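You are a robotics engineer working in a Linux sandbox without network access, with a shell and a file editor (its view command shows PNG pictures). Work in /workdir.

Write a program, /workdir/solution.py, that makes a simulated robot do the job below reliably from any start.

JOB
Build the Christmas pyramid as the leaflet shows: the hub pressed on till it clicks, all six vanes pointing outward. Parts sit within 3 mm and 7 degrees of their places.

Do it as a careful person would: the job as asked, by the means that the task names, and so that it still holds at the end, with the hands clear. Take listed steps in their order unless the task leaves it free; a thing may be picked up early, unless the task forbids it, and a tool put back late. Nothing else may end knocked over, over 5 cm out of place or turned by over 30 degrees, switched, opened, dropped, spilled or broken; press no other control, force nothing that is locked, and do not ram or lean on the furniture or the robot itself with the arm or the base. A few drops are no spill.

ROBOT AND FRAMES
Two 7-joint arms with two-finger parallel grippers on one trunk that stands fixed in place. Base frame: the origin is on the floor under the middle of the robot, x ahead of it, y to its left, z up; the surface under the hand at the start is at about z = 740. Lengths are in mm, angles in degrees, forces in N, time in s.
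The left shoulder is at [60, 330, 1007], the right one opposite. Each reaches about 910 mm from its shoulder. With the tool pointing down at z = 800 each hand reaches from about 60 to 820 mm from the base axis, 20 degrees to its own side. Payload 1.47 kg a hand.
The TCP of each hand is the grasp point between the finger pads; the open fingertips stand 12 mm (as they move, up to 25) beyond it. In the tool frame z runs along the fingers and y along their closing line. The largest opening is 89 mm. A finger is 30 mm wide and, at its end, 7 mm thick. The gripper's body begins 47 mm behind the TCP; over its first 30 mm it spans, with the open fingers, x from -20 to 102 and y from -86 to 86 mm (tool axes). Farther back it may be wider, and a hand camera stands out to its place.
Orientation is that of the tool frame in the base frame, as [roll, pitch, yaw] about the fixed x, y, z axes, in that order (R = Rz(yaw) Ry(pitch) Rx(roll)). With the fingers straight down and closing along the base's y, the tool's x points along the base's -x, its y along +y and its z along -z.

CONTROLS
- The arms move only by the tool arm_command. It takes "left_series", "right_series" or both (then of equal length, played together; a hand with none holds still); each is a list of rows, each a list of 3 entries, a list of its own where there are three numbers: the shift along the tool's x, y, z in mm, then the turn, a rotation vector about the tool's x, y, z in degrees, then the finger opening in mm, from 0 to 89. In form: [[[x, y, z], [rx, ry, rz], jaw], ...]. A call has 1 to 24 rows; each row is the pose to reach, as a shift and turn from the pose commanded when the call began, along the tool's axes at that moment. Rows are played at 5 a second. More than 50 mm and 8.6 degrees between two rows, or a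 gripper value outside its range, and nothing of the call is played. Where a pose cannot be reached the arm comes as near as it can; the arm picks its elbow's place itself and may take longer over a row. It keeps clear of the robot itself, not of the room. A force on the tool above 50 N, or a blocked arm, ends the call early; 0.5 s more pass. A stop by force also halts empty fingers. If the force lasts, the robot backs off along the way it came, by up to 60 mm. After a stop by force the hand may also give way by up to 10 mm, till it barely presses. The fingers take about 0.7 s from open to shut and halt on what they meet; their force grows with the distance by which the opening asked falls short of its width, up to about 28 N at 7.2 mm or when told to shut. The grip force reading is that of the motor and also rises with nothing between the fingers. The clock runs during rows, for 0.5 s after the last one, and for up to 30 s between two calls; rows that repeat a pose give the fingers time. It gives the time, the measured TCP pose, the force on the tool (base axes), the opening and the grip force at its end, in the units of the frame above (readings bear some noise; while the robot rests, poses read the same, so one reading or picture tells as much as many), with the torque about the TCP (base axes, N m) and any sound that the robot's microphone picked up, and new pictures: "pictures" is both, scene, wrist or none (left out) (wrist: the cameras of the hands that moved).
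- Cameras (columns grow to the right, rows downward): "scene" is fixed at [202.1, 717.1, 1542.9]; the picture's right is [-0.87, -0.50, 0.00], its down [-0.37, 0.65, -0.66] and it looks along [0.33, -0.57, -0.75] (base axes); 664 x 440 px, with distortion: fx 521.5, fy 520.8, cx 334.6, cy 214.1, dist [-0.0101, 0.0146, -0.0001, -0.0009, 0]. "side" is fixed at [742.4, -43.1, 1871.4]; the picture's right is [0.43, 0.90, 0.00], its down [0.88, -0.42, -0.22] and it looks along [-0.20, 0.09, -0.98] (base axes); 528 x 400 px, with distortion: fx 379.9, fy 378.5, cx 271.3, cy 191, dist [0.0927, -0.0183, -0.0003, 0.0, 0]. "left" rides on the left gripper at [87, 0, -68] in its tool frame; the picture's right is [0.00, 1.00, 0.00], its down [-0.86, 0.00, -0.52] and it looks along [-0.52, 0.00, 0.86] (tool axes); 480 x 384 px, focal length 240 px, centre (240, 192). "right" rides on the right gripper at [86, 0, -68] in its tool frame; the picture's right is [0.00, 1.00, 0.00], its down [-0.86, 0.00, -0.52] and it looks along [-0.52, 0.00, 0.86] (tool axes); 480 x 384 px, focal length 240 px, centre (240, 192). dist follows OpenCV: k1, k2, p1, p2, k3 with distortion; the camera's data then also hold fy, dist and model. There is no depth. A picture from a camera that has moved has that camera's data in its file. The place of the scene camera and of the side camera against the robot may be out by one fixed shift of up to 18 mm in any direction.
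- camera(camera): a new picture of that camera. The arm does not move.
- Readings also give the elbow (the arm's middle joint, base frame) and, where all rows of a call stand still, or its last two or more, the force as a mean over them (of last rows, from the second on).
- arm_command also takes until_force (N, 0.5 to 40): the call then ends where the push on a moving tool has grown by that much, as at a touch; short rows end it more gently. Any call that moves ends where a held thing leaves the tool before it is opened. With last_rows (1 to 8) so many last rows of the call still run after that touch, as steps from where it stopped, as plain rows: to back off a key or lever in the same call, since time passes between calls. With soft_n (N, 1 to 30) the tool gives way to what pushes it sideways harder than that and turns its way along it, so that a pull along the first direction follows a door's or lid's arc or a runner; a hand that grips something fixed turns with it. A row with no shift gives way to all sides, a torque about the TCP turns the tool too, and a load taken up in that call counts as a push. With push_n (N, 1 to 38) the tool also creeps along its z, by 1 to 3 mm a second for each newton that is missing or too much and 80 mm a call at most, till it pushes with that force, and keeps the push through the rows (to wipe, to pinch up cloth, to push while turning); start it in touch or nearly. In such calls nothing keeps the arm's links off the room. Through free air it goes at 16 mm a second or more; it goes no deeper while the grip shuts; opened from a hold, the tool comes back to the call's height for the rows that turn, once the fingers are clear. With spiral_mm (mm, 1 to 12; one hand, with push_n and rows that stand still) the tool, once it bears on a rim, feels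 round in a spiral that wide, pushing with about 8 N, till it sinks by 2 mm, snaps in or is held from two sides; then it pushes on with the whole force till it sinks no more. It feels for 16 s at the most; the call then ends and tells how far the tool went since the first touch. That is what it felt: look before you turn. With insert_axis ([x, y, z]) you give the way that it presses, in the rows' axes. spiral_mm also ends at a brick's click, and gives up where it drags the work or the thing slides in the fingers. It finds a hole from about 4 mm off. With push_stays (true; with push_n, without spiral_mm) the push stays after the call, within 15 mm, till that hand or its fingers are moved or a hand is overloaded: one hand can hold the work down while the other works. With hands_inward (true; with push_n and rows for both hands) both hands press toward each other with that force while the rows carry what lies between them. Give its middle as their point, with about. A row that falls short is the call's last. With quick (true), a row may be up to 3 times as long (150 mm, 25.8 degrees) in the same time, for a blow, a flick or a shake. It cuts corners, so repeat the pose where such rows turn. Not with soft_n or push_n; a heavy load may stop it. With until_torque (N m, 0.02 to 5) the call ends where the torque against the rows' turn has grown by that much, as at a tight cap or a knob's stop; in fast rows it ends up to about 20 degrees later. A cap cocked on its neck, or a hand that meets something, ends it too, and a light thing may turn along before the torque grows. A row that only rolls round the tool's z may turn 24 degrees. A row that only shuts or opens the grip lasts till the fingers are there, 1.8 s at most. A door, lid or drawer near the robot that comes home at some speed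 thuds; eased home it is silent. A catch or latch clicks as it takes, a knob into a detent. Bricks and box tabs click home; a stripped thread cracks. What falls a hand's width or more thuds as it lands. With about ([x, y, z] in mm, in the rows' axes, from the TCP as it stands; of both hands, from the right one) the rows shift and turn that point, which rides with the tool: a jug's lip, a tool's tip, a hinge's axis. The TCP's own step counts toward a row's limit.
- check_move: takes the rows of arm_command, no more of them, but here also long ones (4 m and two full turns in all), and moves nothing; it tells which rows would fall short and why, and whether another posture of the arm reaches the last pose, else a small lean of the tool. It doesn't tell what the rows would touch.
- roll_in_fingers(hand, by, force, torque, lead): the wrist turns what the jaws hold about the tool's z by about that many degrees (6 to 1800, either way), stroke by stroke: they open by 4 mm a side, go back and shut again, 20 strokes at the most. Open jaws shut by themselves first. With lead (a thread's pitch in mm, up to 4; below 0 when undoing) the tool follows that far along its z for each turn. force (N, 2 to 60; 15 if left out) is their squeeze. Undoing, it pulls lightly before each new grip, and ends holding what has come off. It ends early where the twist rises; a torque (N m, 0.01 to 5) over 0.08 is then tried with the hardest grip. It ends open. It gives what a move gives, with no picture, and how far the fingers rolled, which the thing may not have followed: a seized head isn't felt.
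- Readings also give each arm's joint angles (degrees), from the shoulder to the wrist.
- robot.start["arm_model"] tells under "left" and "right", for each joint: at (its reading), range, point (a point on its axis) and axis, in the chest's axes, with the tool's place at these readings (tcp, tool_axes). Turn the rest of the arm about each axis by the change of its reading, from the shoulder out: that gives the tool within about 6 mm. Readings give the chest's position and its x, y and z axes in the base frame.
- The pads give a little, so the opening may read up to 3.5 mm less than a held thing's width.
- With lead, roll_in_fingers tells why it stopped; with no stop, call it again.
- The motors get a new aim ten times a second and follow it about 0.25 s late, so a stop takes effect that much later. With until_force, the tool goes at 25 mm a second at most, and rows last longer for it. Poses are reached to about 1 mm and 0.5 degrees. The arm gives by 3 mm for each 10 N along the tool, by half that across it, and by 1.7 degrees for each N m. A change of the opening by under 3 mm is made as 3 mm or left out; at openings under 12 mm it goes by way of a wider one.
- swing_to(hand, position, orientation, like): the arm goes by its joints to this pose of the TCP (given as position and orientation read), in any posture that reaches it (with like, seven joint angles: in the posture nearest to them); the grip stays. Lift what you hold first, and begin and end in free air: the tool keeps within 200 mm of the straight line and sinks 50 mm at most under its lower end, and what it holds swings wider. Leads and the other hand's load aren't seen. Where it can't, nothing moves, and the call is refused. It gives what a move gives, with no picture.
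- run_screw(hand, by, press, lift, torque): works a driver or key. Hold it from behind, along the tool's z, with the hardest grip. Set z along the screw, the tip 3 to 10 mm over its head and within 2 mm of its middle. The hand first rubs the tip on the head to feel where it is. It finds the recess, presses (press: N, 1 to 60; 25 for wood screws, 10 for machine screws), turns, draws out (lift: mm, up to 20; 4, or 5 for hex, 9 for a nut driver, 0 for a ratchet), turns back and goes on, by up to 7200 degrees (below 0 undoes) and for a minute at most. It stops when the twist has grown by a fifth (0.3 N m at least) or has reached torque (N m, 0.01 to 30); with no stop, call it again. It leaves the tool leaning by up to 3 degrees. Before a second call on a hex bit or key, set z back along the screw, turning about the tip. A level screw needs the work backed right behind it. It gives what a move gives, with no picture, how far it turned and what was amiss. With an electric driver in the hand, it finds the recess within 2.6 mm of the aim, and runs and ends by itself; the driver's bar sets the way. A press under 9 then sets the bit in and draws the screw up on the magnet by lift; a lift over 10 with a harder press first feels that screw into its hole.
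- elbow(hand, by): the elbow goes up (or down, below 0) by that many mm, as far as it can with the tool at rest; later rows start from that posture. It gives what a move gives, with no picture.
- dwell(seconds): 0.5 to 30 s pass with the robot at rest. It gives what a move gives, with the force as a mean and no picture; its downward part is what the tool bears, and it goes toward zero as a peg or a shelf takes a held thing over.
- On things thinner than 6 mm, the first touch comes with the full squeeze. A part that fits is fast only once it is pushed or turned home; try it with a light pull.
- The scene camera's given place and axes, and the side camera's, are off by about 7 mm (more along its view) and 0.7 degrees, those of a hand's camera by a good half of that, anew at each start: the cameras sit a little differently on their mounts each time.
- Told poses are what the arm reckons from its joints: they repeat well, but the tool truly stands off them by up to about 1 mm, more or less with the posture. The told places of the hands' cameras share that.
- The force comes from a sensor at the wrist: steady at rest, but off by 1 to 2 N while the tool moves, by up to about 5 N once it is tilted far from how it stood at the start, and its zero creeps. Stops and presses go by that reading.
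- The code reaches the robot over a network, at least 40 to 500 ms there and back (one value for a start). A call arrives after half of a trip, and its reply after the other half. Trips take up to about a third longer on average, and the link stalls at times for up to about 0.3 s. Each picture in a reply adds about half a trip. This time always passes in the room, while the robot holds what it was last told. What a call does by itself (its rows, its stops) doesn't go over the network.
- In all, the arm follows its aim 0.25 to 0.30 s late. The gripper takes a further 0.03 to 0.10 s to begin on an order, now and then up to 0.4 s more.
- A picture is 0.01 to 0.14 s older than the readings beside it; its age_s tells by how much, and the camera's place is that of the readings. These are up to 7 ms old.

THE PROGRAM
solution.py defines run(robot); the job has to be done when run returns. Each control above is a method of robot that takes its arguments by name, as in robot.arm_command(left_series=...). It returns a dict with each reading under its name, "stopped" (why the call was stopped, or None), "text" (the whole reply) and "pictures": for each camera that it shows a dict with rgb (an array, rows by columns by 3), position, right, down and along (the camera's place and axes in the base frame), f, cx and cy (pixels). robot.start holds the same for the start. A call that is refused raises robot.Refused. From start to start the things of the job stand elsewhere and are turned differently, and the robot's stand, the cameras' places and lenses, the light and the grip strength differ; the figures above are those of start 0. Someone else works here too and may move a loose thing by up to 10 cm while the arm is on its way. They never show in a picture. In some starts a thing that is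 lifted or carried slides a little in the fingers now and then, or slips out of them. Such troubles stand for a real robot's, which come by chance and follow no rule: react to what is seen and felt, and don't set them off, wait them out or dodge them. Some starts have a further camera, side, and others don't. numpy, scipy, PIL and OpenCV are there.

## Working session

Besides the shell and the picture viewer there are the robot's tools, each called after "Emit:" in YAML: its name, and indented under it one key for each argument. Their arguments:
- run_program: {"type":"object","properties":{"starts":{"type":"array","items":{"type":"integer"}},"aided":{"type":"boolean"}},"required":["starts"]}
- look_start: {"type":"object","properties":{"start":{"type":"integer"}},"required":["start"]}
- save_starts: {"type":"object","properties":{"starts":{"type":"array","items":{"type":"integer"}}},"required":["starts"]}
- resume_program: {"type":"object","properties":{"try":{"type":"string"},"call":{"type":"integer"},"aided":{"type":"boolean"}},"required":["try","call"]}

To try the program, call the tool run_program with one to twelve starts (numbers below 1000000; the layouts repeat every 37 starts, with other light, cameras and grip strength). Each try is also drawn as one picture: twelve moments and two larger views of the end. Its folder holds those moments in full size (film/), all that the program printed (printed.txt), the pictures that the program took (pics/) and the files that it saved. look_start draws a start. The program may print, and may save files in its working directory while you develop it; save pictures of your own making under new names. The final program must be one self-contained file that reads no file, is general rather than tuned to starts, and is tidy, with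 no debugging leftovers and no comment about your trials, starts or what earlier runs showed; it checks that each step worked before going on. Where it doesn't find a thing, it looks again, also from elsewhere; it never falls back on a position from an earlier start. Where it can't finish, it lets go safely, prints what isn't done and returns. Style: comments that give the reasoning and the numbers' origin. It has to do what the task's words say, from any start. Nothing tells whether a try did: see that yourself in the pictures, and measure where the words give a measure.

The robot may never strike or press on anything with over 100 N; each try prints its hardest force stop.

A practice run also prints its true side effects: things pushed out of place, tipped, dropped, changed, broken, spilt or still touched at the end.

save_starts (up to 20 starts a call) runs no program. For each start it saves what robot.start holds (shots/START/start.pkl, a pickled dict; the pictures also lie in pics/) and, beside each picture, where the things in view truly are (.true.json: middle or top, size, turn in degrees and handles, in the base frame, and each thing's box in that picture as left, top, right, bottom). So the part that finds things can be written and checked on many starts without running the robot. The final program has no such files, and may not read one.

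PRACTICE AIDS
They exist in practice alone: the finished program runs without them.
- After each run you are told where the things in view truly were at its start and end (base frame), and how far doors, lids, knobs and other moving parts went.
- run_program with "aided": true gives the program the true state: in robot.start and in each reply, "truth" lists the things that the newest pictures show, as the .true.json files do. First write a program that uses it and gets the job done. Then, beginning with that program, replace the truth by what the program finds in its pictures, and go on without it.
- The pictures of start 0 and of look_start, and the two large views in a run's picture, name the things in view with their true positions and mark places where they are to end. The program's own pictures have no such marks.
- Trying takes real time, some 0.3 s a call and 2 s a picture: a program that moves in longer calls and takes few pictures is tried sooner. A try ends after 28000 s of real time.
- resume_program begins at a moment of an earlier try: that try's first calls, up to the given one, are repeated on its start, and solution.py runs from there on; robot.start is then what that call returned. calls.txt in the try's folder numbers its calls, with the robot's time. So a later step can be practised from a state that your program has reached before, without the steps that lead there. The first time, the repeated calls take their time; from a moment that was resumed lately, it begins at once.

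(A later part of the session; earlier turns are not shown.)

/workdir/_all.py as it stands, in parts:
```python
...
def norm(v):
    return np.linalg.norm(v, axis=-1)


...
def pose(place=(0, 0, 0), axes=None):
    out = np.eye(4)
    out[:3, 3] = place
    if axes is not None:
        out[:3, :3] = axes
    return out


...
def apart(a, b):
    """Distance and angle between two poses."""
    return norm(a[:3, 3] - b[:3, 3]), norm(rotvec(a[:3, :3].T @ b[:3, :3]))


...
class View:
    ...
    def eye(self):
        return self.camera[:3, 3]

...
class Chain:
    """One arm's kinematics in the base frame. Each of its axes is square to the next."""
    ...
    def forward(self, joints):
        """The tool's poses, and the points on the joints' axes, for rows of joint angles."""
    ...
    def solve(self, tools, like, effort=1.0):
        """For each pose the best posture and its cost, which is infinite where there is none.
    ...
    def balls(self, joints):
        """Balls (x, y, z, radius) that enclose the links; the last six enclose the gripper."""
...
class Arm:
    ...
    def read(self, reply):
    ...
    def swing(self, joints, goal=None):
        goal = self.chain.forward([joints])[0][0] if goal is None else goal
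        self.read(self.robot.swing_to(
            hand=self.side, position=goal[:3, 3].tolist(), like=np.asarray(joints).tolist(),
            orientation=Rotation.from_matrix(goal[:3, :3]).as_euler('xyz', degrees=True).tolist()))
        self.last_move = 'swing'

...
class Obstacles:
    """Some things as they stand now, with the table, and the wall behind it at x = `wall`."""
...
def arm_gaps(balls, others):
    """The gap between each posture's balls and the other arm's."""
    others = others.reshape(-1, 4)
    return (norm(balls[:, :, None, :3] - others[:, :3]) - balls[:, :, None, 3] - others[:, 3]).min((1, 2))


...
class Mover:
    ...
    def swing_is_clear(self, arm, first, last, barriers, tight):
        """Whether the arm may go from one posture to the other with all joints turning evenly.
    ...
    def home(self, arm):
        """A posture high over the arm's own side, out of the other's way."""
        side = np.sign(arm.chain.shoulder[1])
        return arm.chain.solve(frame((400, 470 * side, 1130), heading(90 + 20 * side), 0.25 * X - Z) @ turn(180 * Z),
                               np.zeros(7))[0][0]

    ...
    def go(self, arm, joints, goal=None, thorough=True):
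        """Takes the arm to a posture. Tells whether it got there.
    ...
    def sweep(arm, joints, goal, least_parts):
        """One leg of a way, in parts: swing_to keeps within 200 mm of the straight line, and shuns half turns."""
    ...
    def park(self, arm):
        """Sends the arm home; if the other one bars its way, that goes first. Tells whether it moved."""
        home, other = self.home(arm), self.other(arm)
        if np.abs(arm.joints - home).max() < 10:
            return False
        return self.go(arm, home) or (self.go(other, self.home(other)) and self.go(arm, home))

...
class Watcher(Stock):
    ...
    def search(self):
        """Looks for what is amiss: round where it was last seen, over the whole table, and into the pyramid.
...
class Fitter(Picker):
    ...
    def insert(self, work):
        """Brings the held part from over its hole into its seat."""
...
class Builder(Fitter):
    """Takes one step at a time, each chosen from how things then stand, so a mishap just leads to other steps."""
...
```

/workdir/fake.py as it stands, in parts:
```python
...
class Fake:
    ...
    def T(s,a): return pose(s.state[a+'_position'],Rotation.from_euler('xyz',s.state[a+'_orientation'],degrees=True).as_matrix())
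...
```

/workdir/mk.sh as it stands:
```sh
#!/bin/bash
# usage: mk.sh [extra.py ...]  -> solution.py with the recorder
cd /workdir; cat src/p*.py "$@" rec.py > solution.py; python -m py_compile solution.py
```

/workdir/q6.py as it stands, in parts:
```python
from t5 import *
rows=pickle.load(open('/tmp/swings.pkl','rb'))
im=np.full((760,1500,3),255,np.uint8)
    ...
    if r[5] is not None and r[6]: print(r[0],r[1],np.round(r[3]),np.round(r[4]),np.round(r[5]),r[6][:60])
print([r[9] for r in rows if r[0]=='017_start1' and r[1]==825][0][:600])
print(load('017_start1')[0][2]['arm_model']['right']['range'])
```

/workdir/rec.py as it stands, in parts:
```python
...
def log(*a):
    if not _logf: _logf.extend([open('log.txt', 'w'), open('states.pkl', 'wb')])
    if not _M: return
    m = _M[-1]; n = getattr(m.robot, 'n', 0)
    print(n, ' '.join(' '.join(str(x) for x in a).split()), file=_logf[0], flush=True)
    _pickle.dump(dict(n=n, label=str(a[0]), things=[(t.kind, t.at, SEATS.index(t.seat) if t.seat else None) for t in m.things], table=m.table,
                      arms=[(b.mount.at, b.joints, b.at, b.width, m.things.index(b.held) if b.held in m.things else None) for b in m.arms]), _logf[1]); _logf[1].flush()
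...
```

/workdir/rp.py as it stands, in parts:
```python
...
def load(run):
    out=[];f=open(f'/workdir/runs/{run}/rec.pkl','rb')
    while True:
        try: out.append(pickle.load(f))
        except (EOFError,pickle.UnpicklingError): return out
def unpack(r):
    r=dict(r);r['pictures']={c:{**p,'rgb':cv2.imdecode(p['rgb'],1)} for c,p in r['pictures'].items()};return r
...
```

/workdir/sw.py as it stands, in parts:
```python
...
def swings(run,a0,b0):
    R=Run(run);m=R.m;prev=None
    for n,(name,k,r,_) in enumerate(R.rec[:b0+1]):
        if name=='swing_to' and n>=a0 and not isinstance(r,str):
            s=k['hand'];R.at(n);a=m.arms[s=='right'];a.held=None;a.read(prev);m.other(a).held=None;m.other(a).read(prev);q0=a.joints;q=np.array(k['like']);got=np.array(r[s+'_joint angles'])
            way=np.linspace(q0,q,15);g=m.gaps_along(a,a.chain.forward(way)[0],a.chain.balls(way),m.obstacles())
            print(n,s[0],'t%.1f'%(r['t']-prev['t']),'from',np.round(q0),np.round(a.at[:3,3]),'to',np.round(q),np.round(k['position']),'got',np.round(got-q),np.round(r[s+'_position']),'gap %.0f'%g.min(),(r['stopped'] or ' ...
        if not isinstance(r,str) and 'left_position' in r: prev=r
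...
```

View /workdir/v/a.png

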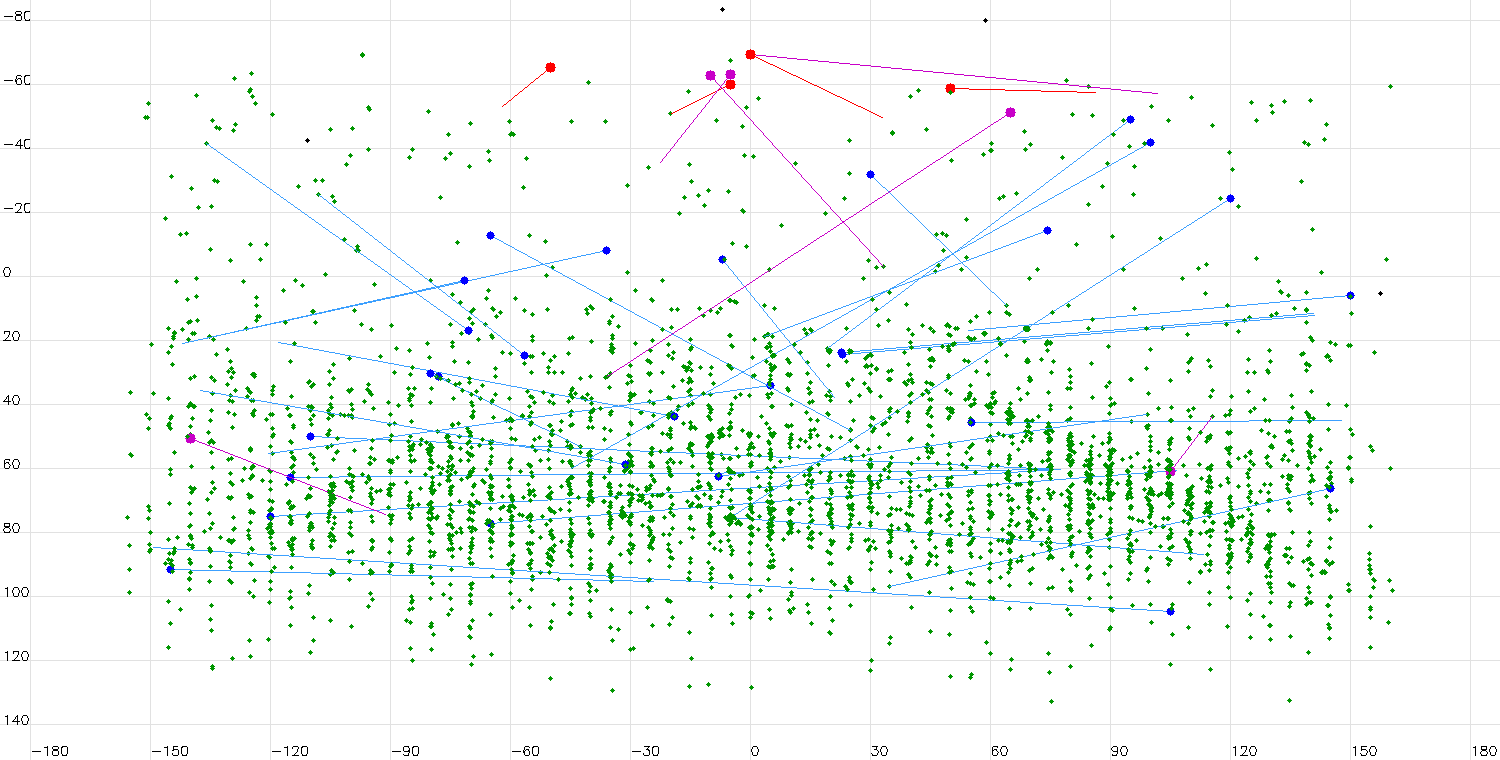

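```bash
cd /workdir && export OMP_NUM_THREADS=1 OPENBLAS_NUM_THREADS=1; cat > q7.py <<'E'
from t5 import *
rows=pickle.load(open('/tmp/swings.pkl','rb'))
start=load('017_start1')[0][2];C={s:Chain(start,s) for s in('left','right')}
import re
out=[]
for r in rows:
    if r[4][5]>-48: continue
    c=C[r[2]];o='left' if r[2]=='right' else 'right'
    bad='REF' if r[5] is None else 'STOP' if r[6] else 'DEV' if max(abs(r[5]-r[4])[[1,5]])>4 else 'ok'
    way=np.linspace(r[3],r[4],15);T,p=c.forward(way);g=-1
    if r[5] is not None:
        oq=np.array(eval(re.search(o+r'_joint angles: (\[.*?\])',r[9]).group(1)));g=arm_gaps(c.balls(way),C[o].balls(oq)).min()
    line=np.linspace(T[0,:3,3],T[-1,:3,3],15);sg=1 if r[2]=='left' else -1
    out.append((bad,f"{bad:4} {r[0][1:3]}_{r[0][9:]:2} {r[1]:4} {r[2][0]} {np.round(r[4]).astype(int)} wrist {np.round(p[-1,5]*(1,sg,1)).astype(int)} minx {p[:,5,0].min():.0f} gap {g:.0f} bulge {norm(T[:,:3,3]-line).max():.0f} sink {T[[0,-1],2,3].min()-T[:,2,3].min():.0f} dq {np.abs(r[4]-r[3]).max():.0f} dt {r[7]:.1f}"))
for b,l in sorted(out): print(re.sub(r'\s+',' ',l))
E
python q7.py | cut -c1-170
```

```text
DEV 15_7 820 r [-10 40 35 134 -40 -65 -50] wrist [382 181 907] minx 353 gap 56 bulge 23 sink 5 dq 35 dt 3.5
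DEV 17_1 825 l [-28 57 41 120 -65 -60 -5] wrist [461 258 861] minx 449 gap 273 bulge 14 sink 1 dq 30 dt 7.1
DEV 17_32 937 r [-40 45 38 127 -78 -58 50] wrist [450 354 907] minx 327 gap 105 bulge 40 sink 13 dq 54 dt 3.5
DEV 17_35 1039 r [ -49 49 40 105 -116 -69 0] wrist [526 471 957] minx 394 gap -10 bulge 59 sink 0 dq 74 dt 3.8
REF 17_3 1139 r [ 16 21 11 121 -47 -49 95] wrist [ 441 144 1041] minx 403 gap -1 bulge 99 sink 0 dq 76 dt 0.0
STOP 17_1 878 r [-19 31 38 132 -21 -63 -10] wrist [421 222 965] minx 421 gap 51 bulge 29 sink 0 dq 60 dt 2.9
STOP 17_1 888 r [-13 28 30 132 -21 -63 -5] wrist [423 226 968] minx 423 gap 40 bulge 32 sink 0 dq 60 dt 3.1
STOP 17_35 1006 r [ 43 15 3 130 0 -51 65] wrist [ 330 52 1038] minx 330 gap 233 bulge 92 sink 28 dq 101 dt 2.7
STOP 17_35 1036 r [ -49 49 40 105 -116 -69 0] wrist [526 471 957] minx 296 gap 31 bulge 73 sink 23 dq 102 dt 3.6
ok 15_22 1044 l [ -7 -7 19 151 -60 -61 -40] wrist [ 334 270 1073] minx 334 gap 64 bulge 45 sink 0 dq 72 dt 2.6
ok 15_5 850 l [ 19 10 -4 143 -42 -48 -60] wrist [ 378 243 1020] minx 378 gap 285 bulge 44 sink 0 dq 73 dt 2.2
ok 15_7 244 r [ 73 35 -7 119 84 -53 100] wrist [230 -65 942] minx 230 gap 148 bulge 67 sink 0 dq 74 dt 2.3
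ok 15_7 245 r [ 70 44 -4 118 78 -55 110] wrist [228 -53 877] minx 228 gap 201 bulge 1 sink 0 dq 10 dt 1.0
ok 15_7 295 r [ 45 21 15 123 54 -49 128] wrist [ 273 -31 1035] minx 228 gap 200 bulge 19 sink 0 dq 24 dt 2.3
ok 16_16 104 r [ 37 34 -5 148 11 -64 -125] wrist [295 186 876] minx 295 gap 382 bulge 28 sink 0 dq 59 dt 2.0
ok 16_16 136 r [ 41 23 14 127 73 -56 -125] wrist [297 6 999] minx 295 gap 302 bulge 35 sink 0 dq 61 dt 2.9
ok 16_16 157 l [ 84 33 -68 159 -33 -70 -95] wrist [294 277 956] minx 294 gap 29 bulge 87 sink 22 dq 89 dt 2.5
ok 16_16 158 l [ 28 26 -3 150 -16 -58 -125] wrist [312 212 913] minx 291 gap 51 bulge 30 sink 15 dq 63 dt 2.1
ok 16_18 55 r [ 60 27 -15 153 16 -52 0] wrist [246 155 903] minx 246 gap 239 bulge 51 sink 0 dq 48 dt 2.2
ok 16_18 82 r [ 83 49 -16 113 73 -52 -95] wrist [227 -76 868] minx 210 gap 151 bulge 40 sink 0 dq 96 dt 3.7
ok 16_18 294 r [ 40 39 -6 133 16 -54 130] wrist [349 130 875] minx 349 gap 149 bulge 32 sink 1 dq 71 dt 2.4
ok 17_1 766 l [-15 28 25 129 -61 -51 -20] wrist [448 272 974] minx 430 gap 171 bulge 66 sink 7 dq 63 dt 2.6
ok 17_1 910 l [ 3 -28 9 133 -128 -56 40] wrist [ 312 261 1278] minx 312 gap 37 bulge 65 sink 0 dq 73 dt 2.6
ok 17_16 105 r [ -13 37 20 145 -31 -56 -140] wrist [348 284 877] minx 348 gap 415 bulge 45 sink 4 dq 73 dt 2.3
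ok 17_16 140 r [ -18 -25 7 137 -104 -48 -45] wrist [ 328 375 1236] minx 328 gap 461 bulge 65 sink 0 dq 93 dt 4.9
ok 17_16 159 l [ 84 33 -68 159 -33 -70 -95] wrist [294 277 957] minx 294 gap 31 bulge 87 sink 21 dq 88 dt 2.5
ok 17_16 160 l [ 28 26 -3 150 -17 -58 -125] wrist [313 212 913] minx 292 gap 52 bulge 30 sink 16 dq 64 dt 2.3
ok 17_16 797 r [ 28 27 13 131 -18 -58 -15] wrist [350 84 957] minx 350 gap 274 bulge 2 sink 0 dq 13 dt 1.1
ok 17_16 892 l [ 64 13 -13 144 21 -49 -8] wrist [260 75 997] minx 232 gap 34 bulge 7 sink 0 dq 88 dt 3.2
ok 17_16 893 l [ 77 32 -22 131 49 -60 80] wrist [272 17 936] minx 259 gap 32 bulge 9 sink 0 dq 88 dt 2.5
ok 17_18 82 r [ 82 49 -16 113 73 -52 -95] wrist [227 -75 868] minx 221 gap 151 bulge 33 sink 0 dq 84 dt 3.7
ok 17_18 267 r [ 35 39 1 132 18 -54 125] wrist [346 123 875] minx 346 gap 189 bulge 75 sink 1 dq 76 dt 3.5
ok 17_3 125 l [ 48 35 -10 138 18 -54 -125] wrist [321 127 892] minx 320 gap 33 bulge 2 sink 0 dq 11 dt 1.2
ok 17_3 338 l [ 87 41 -25 133 61 -51 -80] wrist [227 16 885] minx 227 gap 38 bulge 58 sink 14 dq 63 dt 2.2
ok 17_3 380 l [ 83 41 -22 137 66 -55 2] wrist [226 44 873] minx 226 gap 72 bulge 1 sink 0 dq 83 dt 3.8
ok 17_3 381 l [ 80 41 -20 141 70 -58 85] wrist [222 73 863] minx 222 gap 77 bulge 1 sink 0 dq 83 dt 2.6
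ok 17_3 434 r [ 74 37 -17 140 61 -52 130] wrist [237 65 878] minx 237 gap 62 bulge 54 sink 0 dq 46 dt 1.9
ok 17_3 1145 r [ 16 30 11 121 -47 -49 95] wrist [441 144 975] minx 440 gap 48 bulge 5 sink 0 dq 17 dt 1.3
ok 17_30 402 r [ 32 35 -32 133 -50 -54 -150] wrist [425 325 930] minx 424 gap 245 bulge 104 sink 0 dq 103 dt 2.8
ok 17_30 452 r [ 30 36 3 144 -7 -62 -130] wrist [305 170 873] minx 305 gap 189 bulge 18 sink 0 dq 43 dt 2.5
ok 17_30 566 r [ 7 39 2 127 -36 -50 -120] wrist [437 270 890] minx 437 gap 157 bulge 7 sink 0 dq 22 dt 1.3
ok 17_31 331 r [ 64 39 -17 140 48 -53 135] wrist [278 105 870] minx 278 gap 152 bulge 65 sink 0 dq 71 dt 2.2
ok 17_31 544 l [ 72 30 -12 137 45 -49 -135] wrist [234 31 924] minx 234 gap 61 bulge 45 sink 0 dq 65 dt 2.1
ok 17_32 913 r [ 21 29 13 127 -24 -50 80] wrist [398 113 966] minx 319 gap 49 bulge 10 sink 0 dq 25 dt 1.6
ok 17_32 938 r [-26 47 34 119 -69 -58 50] wrist [483 293 904] minx 460 gap 153 bulge 17 sink 15 dq 33 dt 1.8
ok 17_32 969 r [-32 46 18 119 -59 -58 42] wrist [460 437 877] minx 460 gap 52 bulge 12 sink 0 dq 15 dt 10.5
ok 17_34 254 r [ 56 49 -4 107 68 -49 105] wrist [342 -40 880] minx 319 gap 51 bulge 26 sink 0 dq 45 dt 1.7
ok 17_34 879 r [ 28 24 11 131 -27 -49 -35] wrist [359 91 979] minx 359 gap 258 bulge 4 sink 0 dq 15 dt 1.2
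ok 17_34 991 r [ 10 34 27 127 -39 -54 140] wrist [383 102 946] minx 266 gap 41 bulge 83 sink 0 dq 89 dt 3.2
ok 17_34 1015 r [-25 8 45 145 -58 -59 160] wrist [ 360 230 1032] minx 344 gap 78 bulge 6 sink 0 dq 21 dt 6.6
ok 17_35 424 r [ 55 37 -18 112 -47 -50 -150] wrist [420 41 965] minx 420 gap 234 bulge 38 sink 0 dq 52 dt 1.9
ok 17_35 425 r [ 55 46 -18 112 -47 -50 -150] wrist [413 50 896] minx 413 gap 234 bulge 2 sink 0 dq 9 dt 1.0
ok 17_35 1013 r [ 16 -7 -16 144 -68 -50 85] wrist [ 365 335 1104] minx 365 gap 336 bulge 43 sink 9 dq 88 dt 5.3
ok 17_35 1040 r [ -38 47 35 107 -106 -66 -5] wrist [535 402 949] minx 517 gap 44 bulge 7 sink 5 dq 22 dt 1.2
```

```bash
cd /workdir && export OMP_NUM_THREADS=1 OPENBLAS_NUM_THREADS=1; cat > q8.py <<'E'
from t5 import *
import re
start=load('017_start1')[0][2];C={s:Chain(start,s) for s in('left','right')}
rows=[]
for run in sorted(glob.glob('runs/01[4-9]*')+glob.glob('runs/02*')):
    if not os.path.exists(run+'/rec.pkl'): continue
    rec=load(run[5:]);prev=rec[0][2];pc=0;cpu=0;extra=0
    for n,(name,k,r,c) in enumerate(rec):
        if name=='swing_to':
            s=k['hand'];ok=not isinstance(r,str);o='left' if s=='right' else 'right'
            rows.append(dict(run=run[5:],n=n,s=s,q0=np.array(prev[s+'_joint angles']),like=np.array(k['like']),q=np.array(r[s+'_joint angles']) if ok else None,stop=r['stopped'] if ok else r,dt=r['t']-pt-min(c-pc,30) if ok else 0,oq=np.array(prev[o+'_joint angles']),w=prev[s+'_width'],ow=prev[o+'_width']))
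        if not isinstance(r,str):
            if 'left_position' in r: prev=r
            if 't' in r: pt=r['t'];pc=c
for r in rows:
    T=C[r['s']].forward(np.linspace(r['q0'],r['like'],15))[0];r['len']=norm(np.diff(T[:,:3,3],axis=0)).sum();r['rot']=sum(apart(a,b)[1] for a,b in zip(T,T[1:]));r['dq']=np.abs(r['like']-r['q0']).max()
pickle.dump(rows,open('/tmp/swings2.pkl','wb'))
E
python q8.py; cat > q9.py <<'E'
from t5 import *
import re
rows=pickle.load(open('/tmp/swings2.pkl','rb'));start=load('017_start1')[0][2];C={s:Chain(start,s) for s in('left','right')}
D=[r for r in rows if r['q'] is not None and not r['stop']]
dt=np.array([r['dt'] for r in D]);F=np.array([[r['dq'],r['len'],r['rot']] for r in D])
from scipy.optimize import least_squares
runs=sorted({r['run'] for r in D});idx=np.array([runs.index(r['run']) for r in D])
f=lambda p:(F*p[:3]).max(1)+p[3:][idx]
p=least_squares(lambda p:f(p)-dt,np.r_[1/60,1/200,1/80,np.full(len(runs),.7)],loss='cauchy',f_scale=.2).x
e=dt-f(p);print(1/p[:3],np.percentile(e,[1,10,50,90,99,99.5]))
for r,x,y in zip(D,e,f(p)):
    if x>0.9:
        c=C[r['s']];o='left' if r['s']=='right' else 'right';way=np.linspace(r['q0'],r['like'],15);g=arm_gaps(c.balls(way),C[o].balls(r['oq']))
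        print(re.sub(r'\s+',' ',f"{r['run'][1:3]}_{r['run'][9:]} {r['n']} {r['s'][0]} {np.round(r['q0']).astype(int)} {np.round(r['like']).astype(int)} dt {r['dt']:.1f} exp {y:.1f} gap {g.min():.0f} dev {np.abs(r['q']-r['like']).max():.0f}"))
E
python q9.py | head -70
```

```text
[ 51.08 636.56  -4.53] [-0.76 -0.16  0.01  0.69  1.05  1.29]
14_2 656 l [ 55 6 -8 110 -33 57 -20] [ 54 14 2 103 -31 58 -10] dt 2.2 exp 1.3 gap 41 dev 1
14_2 876 r [ 16 -33 -10 142 -34 72 110] [ -30 24 0 80 26 85 -125] dt 6.6 exp 5.7 gap 537 dev 2
14_22 738 l [ 74 -14 -4 125 -31 80 124] [ 45 -35 -8 140 -28 88 135] dt 3.4 exp 2.5 gap 197 dev 4
14_22 844 r [ -53 -29 -8 140 27 75 -115] [ -44 21 9 83 22 87 -130] dt 3.9 exp 3.0 gap 468 dev 0
14_22 859 r [ -44 21 9 83 22 87 -130] [ 25 -22 18 135 -27 62 100] dt 7.3 exp 6.4 gap 264 dev 2
14_5 550 r [ 64 50 -2 68 -31 62 105] [ 53 46 2 62 -10 69 105] dt 2.3 exp 1.4 gap 92 dev 0
15_2 377 l [ 28 -6 -13 141 16 57 45] [ 60 -1 -34 136 -3 60 -5] dt 2.9 exp 2.0 gap 222 dev 27
15_2 941 r [-36 60 10 63 36 83 -60] [-12 37 3 77 -2 86 -20] dt 2.7 exp 1.8 gap 229 dev 0
15_22 10 l [ 50 -15 -11 116 -3 80 -140] [ 54 -11 -5 129 -35 46 70] dt 6.7 exp 5.5 gap 65 dev 3
15_22 135 r [ 65 48 1 74 -15 44 -24] [ 69 45 -4 86 -24 24 -135] dt 4.9 exp 3.5 gap 107 dev 3
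15_22 150 l [ 22 15 -1 111 49 50 15] [-20 -31 -4 123 3 76 -5] dt 3.7 exp 2.3 gap 39 dev 1
15_22 251 r [ 55 -27 -10 144 -18 55 -125] [ -25 20 10 113 50 84 -105] dt 4.3 exp 2.9 gap 84 dev 0
15_22 254 l [ 8 34 14 79 38 82 -90] [ 2 39 5 88 55 91 -130] dt 3.4 exp 2.2 gap 172 dev 0
15_22 276 r [-31 28 11 117 57 82 -65] [-20 -31 -4 123 3 76 -5] dt 4.0 exp 2.5 gap 101 dev 1
15_22 375 r [-27 29 15 114 56 68 -65] [-20 -31 -4 123 3 76 -5] dt 3.9 exp 2.5 gap 328 dev 1
15_22 379 l [ 27 6 -9 113 7 75 20] [43 24 -1 85 9 83 30] dt 3.3 exp 1.9 gap 119 dev 4
15_22 474 l [ 24 9 10 127 -23 70 45] [ 41 -10 -32 135 7 63 50] dt 3.4 exp 2.2 gap 255 dev 3
15_22 489 l [ 46 -6 -37 140 11 53 47] [38 43 -6 70 22 67 90] dt 4.0 exp 2.8 gap 45 dev 0
15_22 589 l [-18 -31 -5 123 3 76 -4] [ -8 33 11 92 36 87 105] dt 4.8 exp 3.5 gap 57 dev 2
15_22 592 r [ 55 25 0 104 19 49 91] [45 18 0 88 11 80 55] dt 3.5 exp 2.1 gap 27 dev 1
15_22 751 l [ 30 35 1 66 28 91 -10] [ 52 5 -1 114 -33 42 -40] dt 3.9 exp 2.6 gap 41 dev 2
15_22 1068 l [ 6 13 24 134 -40 -50 -55] [ 75 -38 -23 125 14 11 -100] dt 3.9 exp 2.7 gap 147 dev 1
15_22 1069 l [ 75 -38 -24 125 12 11 -99] [ 63 38 5 66 -49 112 20] dt 5.2 exp 3.7 gap 72 dev 1
15_5 344 l [ 20 12 -5 110 -10 45 -140] [ 23 16 14 103 -15 49 -140] dt 2.2 exp 1.3 gap 70 dev 1
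15_7 820 r [ 15 5 0 148 -58 -53 -62] [-10 40 35 134 -40 -65 -50] dt 2.6 exp 1.6 gap 55 dev 61
16_1 10 l [ 38 -21 -16 123 -6 78 -156] [ 33 5 -10 101 -11 60 -60] dt 4.8 exp 3.2 gap 113 dev 2
16_1 17 l [ 62 -2 -29 122 -31 37 55] [ 24 -19 -21 140 -17 27 15] dt 3.5 exp 2.1 gap 70 dev 1
16_1 56 l [ 4 52 1 69 32 18 138] [15 46 -2 77 8 16 51] dt 4.0 exp 3.1 gap 253 dev 1
16_1 141 l [-23 45 5 88 57 59 -55] [-10 36 -3 88 34 55 -40] dt 3.3 exp 1.8 gap 365 dev 2
16_1 189 l [ 8 16 1 125 -49 41 5] [ 6 6 -3 127 -23 31 0] dt 3.3 exp 1.9 gap 334 dev 6
16_1 270 r [ 44 54 -10 72 43 12 141] [42 51 -8 74 11 20 62] dt 4.3 exp 2.9 gap 72 dev 1
16_16 17 l [ 37 -19 4 137 -30 40 60] [ 16 -29 1 143 -31 52 80] dt 2.2 exp 1.3 gap 90 dev 0
16_18 54 r [ 27 58 -5 68 -70 36 95] [ 44 23 -10 111 -27 -8 47] dt 3.2 exp 2.1 gap 238 dev 2
16_18 297 l [ 7 13 -3 108 16 50 122] [ 16 19 -2 85 13 56 133] dt 2.6 exp 1.6 gap 200 dev 2
16_27 21 l [ 34 -33 0 140 -25 85 130] [ 29 -14 -22 123 3 80 5] dt 4.6 exp 3.6 gap 284 dev 1
16_27 246 l [ 17 24 -12 94 25 88 -40] [ 27 13 -10 97 6 88 -45] dt 2.5 exp 1.6 gap 237 dev 1
16_28 17 l [ 22 -10 12 131 -28 34 55] [ 11 -17 3 136 -33 46 80] dt 2.7 exp 1.7 gap 189 dev 1
16_28 163 r [ 23 43 1 85 42 58 -65] [ 33 38 1 90 16 44 -60] dt 2.8 exp 1.7 gap 354 dev 0
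16_3 17 l [ 37 -25 -2 144 -30 38 55] [ 15 -31 -6 146 -34 48 75] dt 2.6 exp 1.7 gap 58 dev 0
16_3 323 l [ 6 33 -4 84 10 17 15] [-15 42 11 71 31 31 10] dt 2.6 exp 1.7 gap 124 dev 1
16_30 101 l [ 10 26 22 106 34 -26 67] [ 20 32 26 117 49 -41 140] dt 3.4 exp 2.4 gap 56 dev 1
17_1 825 l [-15 28 25 129 -61 -51 -20] [-28 57 41 120 -65 -60 -5] dt 6.3 exp 2.6 gap 273 dev 178
17_1 922 l [ 20 8 -10 140 -43 -42 25] [ 35 -19 -14 151 -38 -5 30] dt 3.8 exp 2.8 gap 35 dev 1
17_1 1008 r [ 12 42 9 68 2 23 -35] [ 4 34 3 75 23 28 30] dt 4.3 exp 3.3 gap 84 dev 2
17_1 1032 r [ 22 31 -8 85 -16 18 50] [-7 25 13 89 23 24 25] dt 3.7 exp 2.8 gap 80 dev 0
17_1 1101 l [17 30 1 84 9 21 51] [11 33 6 79 7 23 50] dt 3.1 exp 2.1 gap 62 dev 1
17_16 17 l [ 37 -19 4 137 -30 41 60] [ 16 -29 1 143 -31 52 80] dt 2.3 exp 1.3 gap 90 dev 0
17_16 357 l [ 2 13 15 110 -16 46 -136] [ 28 35 7 74 -19 67 -105] dt 2.6 exp 1.7 gap 59 dev 2
17_16 441 r [ 28 20 1 116 0 45 -69] [ 27 10 -1 85 1 66 -70] dt 2.5 exp 1.6 gap 113 dev 2
17_16 1141 l [ 4 26 7 81 30 88 47] [36 36 -3 55 0 79 10] dt 2.6 exp 1.7 gap 74 dev 1
17_18 17 l [ 32 -12 7 127 -32 61 100] [ 5 -32 -4 147 -30 44 65] dt 2.8 exp 1.8 gap 78 dev 1
17_18 368 r [-19 -31 -5 123 3 76 -5] [ 5 42 0 76 73 78 -35] dt 3.5 exp 2.6 gap 118 dev 1
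17_18 371 l [ 34 19 2 123 18 27 132] [ 26 6 2 96 14 48 128] dt 2.6 exp 1.7 gap 29 dev 3
17_18 386 r [ 4 42 2 76 73 77 -35] [ 80 -13 -45 137 10 1 -145] dt 4.8 exp 3.3 gap 33 dev 2
17_18 473 l [ 2 40 -4 82 20 100 20] [ 2 19 0 67 33 114 60] dt 2.9 exp 1.9 gap 235 dev 4
17_18 562 r [ 4 49 14 73 57 58 -35] [ -4 38 13 73 54 72 -30] dt 2.4 exp 1.4 gap 241 dev 0
17_18 614 r [ 47 2 7 137 -87 37 0] [ 13 -14 1 130 -42 56 -3] dt 3.0 exp 2.0 gap 206 dev 1
17_18 658 r [-19 -31 -5 123 3 76 -5] [-15 68 32 65 66 87 -80] dt 4.1 exp 3.1 gap 49 dev 3
17_18 661 l [ 47 39 4 87 -4 54 -84] [ 38 16 -2 77 1 67 -79] dt 2.6 exp 1.7 gap 26 dev 3
17_18 705 r [ -20 33 15 103 44 32 -140] [ -7 35 13 72 9 69 -100] dt 3.0 exp 1.9 gap 124 dev 1
17_18 787 l [ 5 12 36 113 26 33 -46] [ 13 3 18 85 13 61 -30] dt 2.6 exp 1.7 gap 27 dev 11
17_18 875 r [ -5 48 1 65 75 99 -115] [ -6 42 21 61 48 82 -65] dt 3.1 exp 2.1 gap 79 dev 1
17_18 949 l [ -3 12 -11 110 70 103 63] [ 23 34 4 55 -2 91 -10] dt 3.5 exp 2.6 gap 76 dev 0
17_18 1023 r [ -6 24 -4 93 69 111 45] [ 37 -21 1 113 1 24 65] dt 4.2 exp 2.8 gap 199 dev 2
17_3 191 l [-18 50 -1 67 27 82 -24] [ -8 50 2 57 0 92 -35] dt 2.6 exp 1.6 gap 149 dev 1
17_3 420 l [-3 40 4 65 10 90 40] [ 6 25 -7 80 15 79 80] dt 2.9 exp 1.9 gap 119 dev 0
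17_3 1048 l [ 1 39 -3 74 67 91 -115] [-26 70 34 61 59 97 -75] dt 2.9 exp 1.8 gap 185 dev 0
17_3 1095 l [-26 70 34 61 58 96 -75] [-15 38 19 65 49 90 -70] dt 2.8 exp 1.7 gap 426 dev 0
17_3 1209 r [ 18 50 -17 84 -64 15 119] [ 17 43 -14 87 -58 19 110] dt 2.2 exp 1.2 gap 97 dev 1Exception ignored on flushing sys.stdout:
BrokenPipeError: [Errno 32] Broken pipe
```

```bash
cd /workdir && cat > x_swing.py <<'E'

def run(robot):
    m=Builder(robot);m.wall=1000;m.keep_over=860;L,R=m.arms
    m.park(L)
    def sw(q,lab):
        t=robot.t
        try: R.swing(np.array(q,float))
        except robot.Refused as e: log(lab,'REFUSED',np.round(q));return False
        log(lab,np.round(q),'dev',np.round(R.joints-q),'dt %.1f'%(robot.t-t),R.stopped or '');return np.abs(R.joints-q)[[1,5]].max()<4
    def goto(q):
        for _ in range(3):
            if np.abs(R.joints-q).max()<6: return
            try: m.sweep(R,np.array(q,float),None,2)
            except (robot.Refused,Mishap): m.go(R,m.home(R))
    cases=[([-9,22.2,19.3,115.3,-12.8,-2.9,33.3],[-19.25,31.12,38.02,132,-21,-62.65,-10]),
           ([-3.5,34.9,8.8,77.7,60.5,31.5,-35.6],[43.4,15.46,2.67,129.75,-0.12,-51.18,65]),
           ([14,8,9,151,-34,-57,86],[-40,45,38,127,-78,-58,50])]
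    for c,(a,b) in enumerate(cases):
        a,b=np.array(a,float),np.array(b,float)
        for lift in (0,25):
            up=-lift*np.eye(7)[1]
            goto(a+up);log('case',c,lift,np.round(R.joints-a-up));sw(b+up,'whole')
            goto(a+up)
            for s in (.3,.5,.7,.8,.9,1):
                if not sw(a+up+s*(b-a),' part %.1f'%s): break
E
./mk.sh x_swing.py
```

```text
(no output)
```

Emit:
run_program:
  starts: [1]
  aided: true

```text
start 1: the program ran to its end; ended at 149 s after 76 calls; force stops 0; side effects: none; picture: runs/018_start1/film.png
truly, at the start (base frame, mm): pyramid base middle [716.0, -42.0, 760.0], turned -102.0 degrees; platter spindle middle [882.0, 252.0, 833.0], turned 71.0 degrees; little fir middle [606.0, 352.0, 770.0], turned 153.0 degrees; little fir middle [522.0, 164.0, 770.0], turned -160.0 degrees; little fir middle [746.0, 352.0, 770.0], turned -63.0 degrees; turned post middle [723.0, 210.0, 822.0], turned -90.0 degrees; turned post middle [723.0, 150.0, 822.0], turned -90.0 degrees; red bridge bar middle [562.0, -3.0, 748.0], turned -93.0 degrees; red candle middle [613.0, 270.0, 781.0], turned -90.0 degrees; red candle middle [613.0, 210.0, 781.0], turned -90.0 degrees; red candle middle [613.0, 150.0, 781.0], turned -90.0 degrees; red candle middle [668.0, 270.0, 781.0], turned -90.0 degrees; wooden vane middle [872.0, -44.0, 749.0], turned 83.0 degrees; wooden vane middle [758.0, -205.0, 759.0], turned -166.0 degrees; wooden vane middle [914.0, -381.0, 749.0], turned -91.0 degrees; wooden vane middle [703.0, -387.0, 768.0], turned -90.0 degrees
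truly, at the end (base frame, mm): pyramid base middle [716.0, -42.0, 760.0], turned -102.0 degrees; platter spindle middle [882.0, 252.0, 833.0], turned 71.0 degrees; little fir middle [606.0, 352.0, 770.0], turned 153.0 degrees; little fir middle [522.0, 164.0, 770.0], turned -160.0 degrees; little fir middle [746.0, 352.0, 770.0], turned -63.0 degrees; turned post middle [723.0, 210.0, 822.0], turned -90.0 degrees; turned post middle [723.0, 150.0, 822.0], turned -90.0 degrees; red bridge bar middle [562.0, -3.0, 748.0], turned -93.0 degrees; red candle middle [613.0, 270.0, 781.0], turned -90.0 degrees; red candle middle [613.0, 210.0, 781.0], turned -90.0 degrees; red candle middle [613.0, 150.0, 781.0], turned -90.0 degrees; red candle middle [668.0, 270.0, 781.0], turned -90.0 degrees; wooden vane middle [872.0, -44.0, 749.0], turned 83.0 degrees; wooden vane middle [758.0, -205.0, 759.0], turned -166.0 degrees; wooden vane middle [914.0, -381.0, 749.0], turned -91.0 degrees; wooden vane middle [703.0, -387.0, 768.0], turned -90.0 degrees
```

```bash
cd /workdir && cat runs/018_start1/log.txt | cut -c1-130
```

```text
4 case 0 0 [ 0. 0. -0. -0. 1. 0. -1.]
5 whole [-19. 31. 38. 132. -21. -63. -10.] dev [-28. 59. 59. 3. 30. 9. -87.] dt 3.9
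8 part 0.3 [-12. 25. 25. 120. -15. -21. 20.] dev [ 1. -0. -2. -0. -3. -0. 3.] dt 2.4
9 part 0.5 [-14. 27. 29. 124. -17. -33. 12.] dev [ 0. -0. -0. -0. 0. 0. 0.] dt 1.5
10 part 0.7 [-16. 28. 32. 127. -19. -45. 3.] dev [ 1. -0. -1. 0. 0. -0. 0.] dt 1.5
11 part 0.8 [-17. 29. 34. 129. -19. -51. -1.] dev [ 2. -1. -3. -0. -1. -0. 2.] dt 1.4
12 part 0.9 [-18. 30. 36. 130. -20. -57. -6.] dev [ 2. -1. -2. -0. -1. -0. 2.] dt 1.4
13 part 1.0 [-19. 31. 38. 132. -21. -63. -10.] dev [ 1. -0. -1. 0. 0. -0. 0.] dt 1.4
19 case 0 25 [-8. -0. 8. 0. 5. 0. -5.]
20 whole [-19. 6. 38. 132. -21. -63. -10.] dev [100. -31. -90. -6. 184. 97. 166.] dt 4.5
27 part 0.3 [-12. -0. 25. 120. -15. -21. 20.] dev [ 8. -0. -8. 0. -0. 0. -0.] dt 1.7
28 part 0.5 [-14. 2. 29. 124. -17. -33. 12.] dev [ 11. 0. -11. -0. -0. -0. 0.] dt 1.5
29 part 0.7 [-16. 3. 32. 127. -19. -45. 3.] dev [ 14. -0. -15. 0. -1. -0. 1.] dt 1.7
30 part 0.8 [-17. 4. 34. 129. -19. -51. -1.] dev [ 2. -0. -2. 0. -0. -0. 0.] dt 1.6
31 part 0.9 [-18. 5. 36. 130. -20. -57. -6.] dev [ 4. -1. -4. 0. 0. 0. 0.] dt 1.4
32 part 1.0 [-19. 6. 38. 132. -21. -63. -10.] dev [ 5. -1. -6. 0. 0. 0. 1.] dt 1.3
34 case 1 0 [ 0. 0. 0. 0. -0. -0. 0.]
35 whole [ 43. 15. 3. 130. -0. -51. 65.] dev [-57. 51. 93. -5. 23. -13. -82.] dt 3.4
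38 part 0.3 [11. 29. 7. 93. 42. 7. -5.] dev [-0. 0. 0. 0. -1. -0. 1.] dt 1.8
39 part 0.5 [ 20. 25. 6. 104. 30. -10. 15.] dev [ 0. -0. -1. 1. -5. -0. 6.] dt 1.7
40 part 0.7 [ 29. 21. 5. 114. 18. -26. 35.] dev [-0. -0. 0. -0. 1. 0. -1.] dt 1.7
41 part 0.8 [ 34. 19. 4. 119. 12. -35. 45.] dev [-2. 0. 2. 0. 0. -0. -1.] dt 1.6
42 part 0.9 [ 39. 17. 3. 125. 6. -43. 55.] dev [-2. -0. 2. 0. 0. -0. -1.] dt 1.7
43 part 1.0 [ 43. 15. 3. 130. -0. -51. 65.] dev [-2. 0. 2. 0. 1. -0. -1.] dt 1.6
45 case 1 25 [-2. 0. 2. 0. -0. -0. -0.]
46 whole [ 43. -10. 3. 130. -0. -51. 65.] dev [ -51. -24. 40. -10. 167. 81. -142.] dt 4.2
49 part 0.3 [11. 4. 7. 93. 42. 7. -5.] dev [-3. 0. 3. 0. -1. -0. 0.] dt 1.9
50 part 0.5 [ 20. 0. 6. 104. 30. -10. 15.] dev [-6. 0. 7. -1. 5. 0. -5.] dt 1.6
51 part 0.7 [ 29. -4. 5. 114. 18. -26. 35.] dev [-8. -0. 7. 0. -2. 0. 2.] dt 1.8
52 part 0.8 [ 34. -6. 4. 119. 12. -35. 45.] dev [-9. -0. 8. 0. -2. 1. 3.] dt 1.5
53 part 0.9 [ 39. -8. 3. 125. 6. -43. 55.] dev [-1. 0. 1. 0. -0. -0. 0.] dt 1.7
54 part 1.0 [ 43. -10. 3. 130. -0. -51. 65.] dev [-2. -0. 2. 0. 0. -0. 0.] dt 1.4
56 case 2 0 [ 0. 0. -0. 0. 0. -0. -0.]
57 whole [-40. 45. 38. 127. -78. -58. 50.] dev [ 0. -0. -0. -0. -0. -0. 1.] dt 2.3
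60 part 0.3 [ -2. 19. 18. 144. -47. -57. 75.] dev [-0. 0. 0. 0. 0. -0. -0.] dt 1.6
61 part 0.5 [-13. 26. 24. 139. -56. -58. 68.] dev [-1. 0. 0. -0. -0. 0. -0.] dt 1.5
62 part 0.7 [-24. 34. 29. 134. -65. -58. 61.] dev [-0. 0. 1. 0. 0. 0. -0.] dt 1.4
63 part 0.8 [-29. 38. 32. 132. -69. -58. 57.] dev [-0. 0. 0. 0. 0. 0. -0.] dt 1.3
64 part 0.9 [-35. 41. 35. 129. -74. -58. 54.] dev [ 0. -0. 0. 0. 0. 0. 0.] dt 1.4
65 part 1.0 [-40. 45. 38. 127. -78. -58. 50.] dev [ 0. -0. -0. 0. 1. -0. -0.] dt 1.4
67 case 2 25 [ 1. -0. -1. 0. 0. 0. 0.]
68 whole [-40. 20. 38. 127. -78. -58. 50.] dev [ 2. -0. -2. -0. 0. -0. 0.] dt 3.3
71 part 0.3 [ -2. -6. 18. 144. -47. -57. 75.] dev [ 2. 0. -2. 0. 0. 0. -0.] dt 1.7
72 part 0.5 [-13. 2. 24. 139. -56. -58. 68.] dev [ 10. -0. -10. -0. 0. 0. 0.] dt 1.4
73 part 0.7 [-24. 9. 29. 134. -65. -58. 61.] dev [ 1. 0. -1. -0. 0. -0. -0.] dt 1.6
74 part 0.8 [-29. 13. 32. 132. -69. -58. 57.] dev [ 2. -0. -2. -0. -0. -0. 1.] dt 1.6
75 part 0.9 [-35. 16. 35. 129. -74. -58. 54.] dev [ 1. -0. -2. 0. 0. -0. -0.] dt 1.4
76 part 1.0 [-40. 20. 38. 127. -78. -58. 50.] dev [ 1. -0. -1. 0. 0. -0. 0.] dt 1.4
```

```bash
cd /workdir && cat > x_swing.py <<'E'

def run(robot):
    m=Builder(robot);m.wall=900;m.keep_over=None;L,R=m.arms
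    rnd=np.random.default_rng(int(abs(robot.start['right_position'][0]*10)))
    m.park(L);c=R.chain;ob=L.chain.balls(L.joints);O=Obstacles([],900,930)
    tools=np.array([pose((rnd.uniform(420,750),rnd.uniform(-400,130),rnd.uniform(1000,1200)),a) for a in Rotation.random(9000,random_state=1).as_matrix() if a[2,2]<0.25])
    pool,cost=c.solve(tools,np.zeros(7),0.3);pool=pool[cost<4]
    def ok(a,b): return (b>=c.low).all() and (b<=c.high).all() and m.swing_is_clear(R,a,b,[O],[]) and norm((lambda p:p-np.linspace(p[0],p[-1],9))(c.forward(np.linspace(a,b,9))[0][:,:3,3])).max()<130
    for k in range(330):
        for _ in range(300):
            lo,hi=[(-70,-50),(-70,-50),(-50,-30),(-30,40)][rnd.integers(4)]
            P=pool[(pool[:,5]>lo)&(pool[:,5]<hi)];q=P[rnd.integers(len(P))];d=np.abs(q-R.joints).max();size=rnd.choice([15,25,35,50,75,110])
            q=R.joints+(q-R.joints)*min(1,size/d)
            if d>5 and (q[5]<-30 or rnd.random()<.3) and ok(R.joints,q): break
        else:
            m.go(R,m.home(R));continue
        q0=R.joints
        try: R.swing(q)
        except robot.Refused: continue
        if np.abs(R.joints-q)[[1,5]].max()>4:
            log('dev',np.round(q0),np.round(q),np.round(R.joints))
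            try: m.sweep(R,q0,None,3)
            except (robot.Refused,Mishap): pass
E
./mk.sh x_swing.py; cat > /tmp/tx.py <<'E'
import sys;sys.path.insert(0,'/workdir')
from t5 import *
import dev
exec(open('/workdir/x_swing.py').read().replace('range(330)','range(25)'),dev.__dict__)
f=Fake(unpack(load('018_start1')[0][2]));t0=time.time();dev.run(f);print(f.n,time.time()-t0)
E
OMP_NUM_THREADS=1 python /tmp/tx.py 2>&1 | tail -3
```

```text
27 0.7002418041229248
```

Emit:
run_program:
  starts: [1,2,4]
  aided: true

```text
start 1: the program ran to its end; ended at 929 s after 404 calls; force stops 0; side effects: none; picture: runs/019_start1/film.png
truly, at the start (base frame, mm): pyramid base middle [716.0, -42.0, 760.0], turned -102.0 degrees; platter spindle middle [882.0, 252.0, 833.0], turned 71.0 degrees; little fir middle [606.0, 352.0, 770.0], turned 153.0 degrees; little fir middle [522.0, 164.0, 770.0], turned -160.0 degrees; little fir middle [746.0, 352.0, 770.0], turned -63.0 degrees; turned post middle [723.0, 210.0, 822.0], turned -90.0 degrees; turned post middle [723.0, 150.0, 822.0], turned -90.0 degrees; red bridge bar middle [562.0, -3.0, 748.0], turned -93.0 degrees; red candle middle [613.0, 270.0, 781.0], turned -90.0 degrees; red candle middle [613.0, 210.0, 781.0], turned -90.0 degrees; red candle middle [613.0, 150.0, 781.0], turned -90.0 degrees; red candle middle [668.0, 270.0, 781.0], turned -90.0 degrees; wooden vane middle [872.0, -44.0, 749.0], turned 83.0 degrees; wooden vane middle [758.0, -205.0, 759.0], turned -166.0 degrees; wooden vane middle [914.0, -381.0, 749.0], turned -91.0 degrees; wooden vane middle [703.0, -387.0, 768.0], turned -90.0 degrees
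truly, at the end (base frame, mm): pyramid base middle [716.0, -42.0, 760.0], turned -102.0 degrees; platter spindle middle [882.0, 252.0, 833.0], turned 71.0 degrees; little fir middle [606.0, 352.0, 770.0], turned 153.0 degrees; little fir middle [522.0, 164.0, 770.0], turned -160.0 degrees; little fir middle [746.0, 352.0, 770.0], turned -63.0 degrees; turned post middle [723.0, 210.0, 822.0], turned -90.0 degrees; turned post middle [723.0, 150.0, 822.0], turned -90.0 degrees; red bridge bar middle [562.0, -3.0, 748.0], turned -93.0 degrees; red candle middle [613.0, 270.0, 781.0], turned -90.0 degrees; red candle middle [613.0, 210.0, 781.0], turned -90.0 degrees; red candle middle [613.0, 150.0, 781.0], turned -90.0 degrees; red candle middle [668.0, 270.0, 781.0], turned -90.0 degrees; wooden vane middle [872.0, -44.0, 749.0], turned 83.0 degrees; wooden vane middle [758.0, -205.0, 759.0], turned -166.0 degrees; wooden vane middle [914.0, -381.0, 749.0], turned -91.0 degrees; wooden vane middle [703.0, -387.0, 768.0], turned -90.0 degrees

start 2: the program ran to its end; ended at 680 s after 365 calls; force stops 0; side effects: none; picture: runs/019_start2/film.png
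truly, at the start (base frame, mm): pyramid base middle [538.0, -6.0, 760.0], turned 158.0 degrees; platter spindle middle [644.0, 280.0, 833.0], turned 78.0 degrees; little fir middle [357.0, -134.0, 770.0], turned -145.0 degrees; little fir middle [347.0, 374.0, 770.0], turned -14.0 degrees; little fir middle [710.0, 190.0, 770.0], turned -10.0 degrees; turned post middle [483.0, 236.0, 822.0], turned -95.0 degrees; turned post middle [478.0, 176.0, 822.0], turned -95.0 degrees; red bridge bar middle [328.0, 32.0, 748.0], turned -64.0 degrees; red candle middle [379.0, 305.0, 781.0], turned -95.0 degrees; red candle middle [374.0, 245.0, 781.0], turned -95.0 degrees; red candle middle [368.0, 185.0, 781.0], turned -95.0 degrees; red candle middle [434.0, 300.0, 781.0], turned -95.0 degrees; wooden vane middle [453.0, -257.0, 768.0], turned -90.0 degrees; wooden vane middle [676.0, -417.0, 749.0], turned -171.0 degrees; wooden vane middle [583.0, -257.0, 768.0], turned -90.0 degrees; wooden vane middle [347.0, -404.0, 749.0], turned -136.0 degrees
truly, at the end (base frame, mm): pyramid base middle [538.0, -6.0, 760.0], turned 158.0 degrees; platter spindle middle [644.0, 280.0, 833.0], turned 78.0 degrees; little fir middle [357.0, -134.0, 770.0], turned -145.0 degrees; little fir middle [347.0, 374.0, 770.0], turned -14.0 degrees; little fir middle [710.0, 190.0, 770.0], turned -10.0 degrees; turned post middle [483.0, 236.0, 822.0], turned -95.0 degrees; turned post middle [478.0, 176.0, 822.0], turned -95.0 degrees; red bridge bar middle [328.0, 32.0, 748.0], turned -64.0 degrees; red candle middle [379.0, 305.0, 781.0], turned -95.0 degrees; red candle middle [374.0, 245.0, 781.0], turned -95.0 degrees; red candle middle [368.0, 185.0, 781.0], turned -95.0 degrees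; red candle middle [434.0, 300.0, 781.0], turned -95.0 degrees; wooden vane middle [453.0, -257.0, 768.0], turned -90.0 degrees; wooden vane middle [676.0, -417.0, 749.0], turned -171.0 degrees; wooden vane middle [583.0, -257.0, 768.0], turned -90.0 degrees; wooden vane middle [347.0, -404.0, 749.0], turned -136.0 degrees

start 4: the program ran to its end; ended at 617 s after 356 calls; force stops 0; side effects: none; picture: runs/019_start4/film.png
truly, at the start (base frame, mm): pyramid base middle [660.0, -16.0, 760.0], turned -13.0 degrees; platter spindle middle [707.0, 204.0, 838.0], turned -89.0 degrees; little fir middle [546.0, 376.0, 770.0], turned -33.0 degrees; little fir middle [471.0, 325.0, 770.0], turned -147.0 degrees; little fir middle [811.0, 241.0, 770.0], turned -77.0 degrees; turned post middle [620.0, 202.0, 822.0], turned -89.0 degrees; turned post middle [621.0, 142.0, 822.0], turned -89.0 degrees; red bridge bar middle [471.0, -29.0, 748.0], turned 87.0 degrees; red candle middle [508.0, 260.0, 781.0], turned -89.0 degrees; red candle middle [510.0, 200.0, 781.0], turned -89.0 degrees; red candle middle [511.0, 140.0, 781.0], turned -89.0 degrees; red candle middle [563.0, 261.0, 781.0], turned -89.0 degrees; wooden vane middle [439.0, -313.0, 749.0], turned 96.0 degrees; wooden vane middle [744.0, -302.0, 760.0], turned -170.0 degrees; wooden vane middle [918.0, -332.0, 749.0], turned -45.0 degrees; wooden vane middle [541.0, -264.0, 749.0], turned 75.0 degrees
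truly, at the end (base frame, mm): pyramid base middle [660.0, -16.0, 760.0], turned -13.0 degrees; platter spindle middle [707.0, 204.0, 838.0], turned -89.0 degrees; little fir middle [546.0, 376.0, 770.0], turned -33.0 degrees; little fir middle [471.0, 325.0, 770.0], turned -147.0 degrees; little fir middle [811.0, 241.0, 770.0], turned -77.0 degrees; turned post middle [620.0, 202.0, 822.0], turned -89.0 degrees; turned post middle [621.0, 142.0, 822.0], turned -89.0 degrees; red bridge bar middle [471.0, -29.0, 748.0], turned 87.0 degrees; red candle middle [508.0, 260.0, 781.0], turned -89.0 degrees; red candle middle [510.0, 200.0, 781.0], turned -89.0 degrees; red candle middle [511.0, 140.0, 781.0], turned -89.0 degrees; red candle middle [563.0, 261.0, 781.0], turned -89.0 degrees; wooden vane middle [439.0, -313.0, 749.0], turned 96.0 degrees; wooden vane middle [744.0, -302.0, 760.0], turned -170.0 degrees; wooden vane middle [918.0, -332.0, 749.0], turned -45.0 degrees; wooden vane middle [541.0, -264.0, 749.0], turned 75.0 degrees
```

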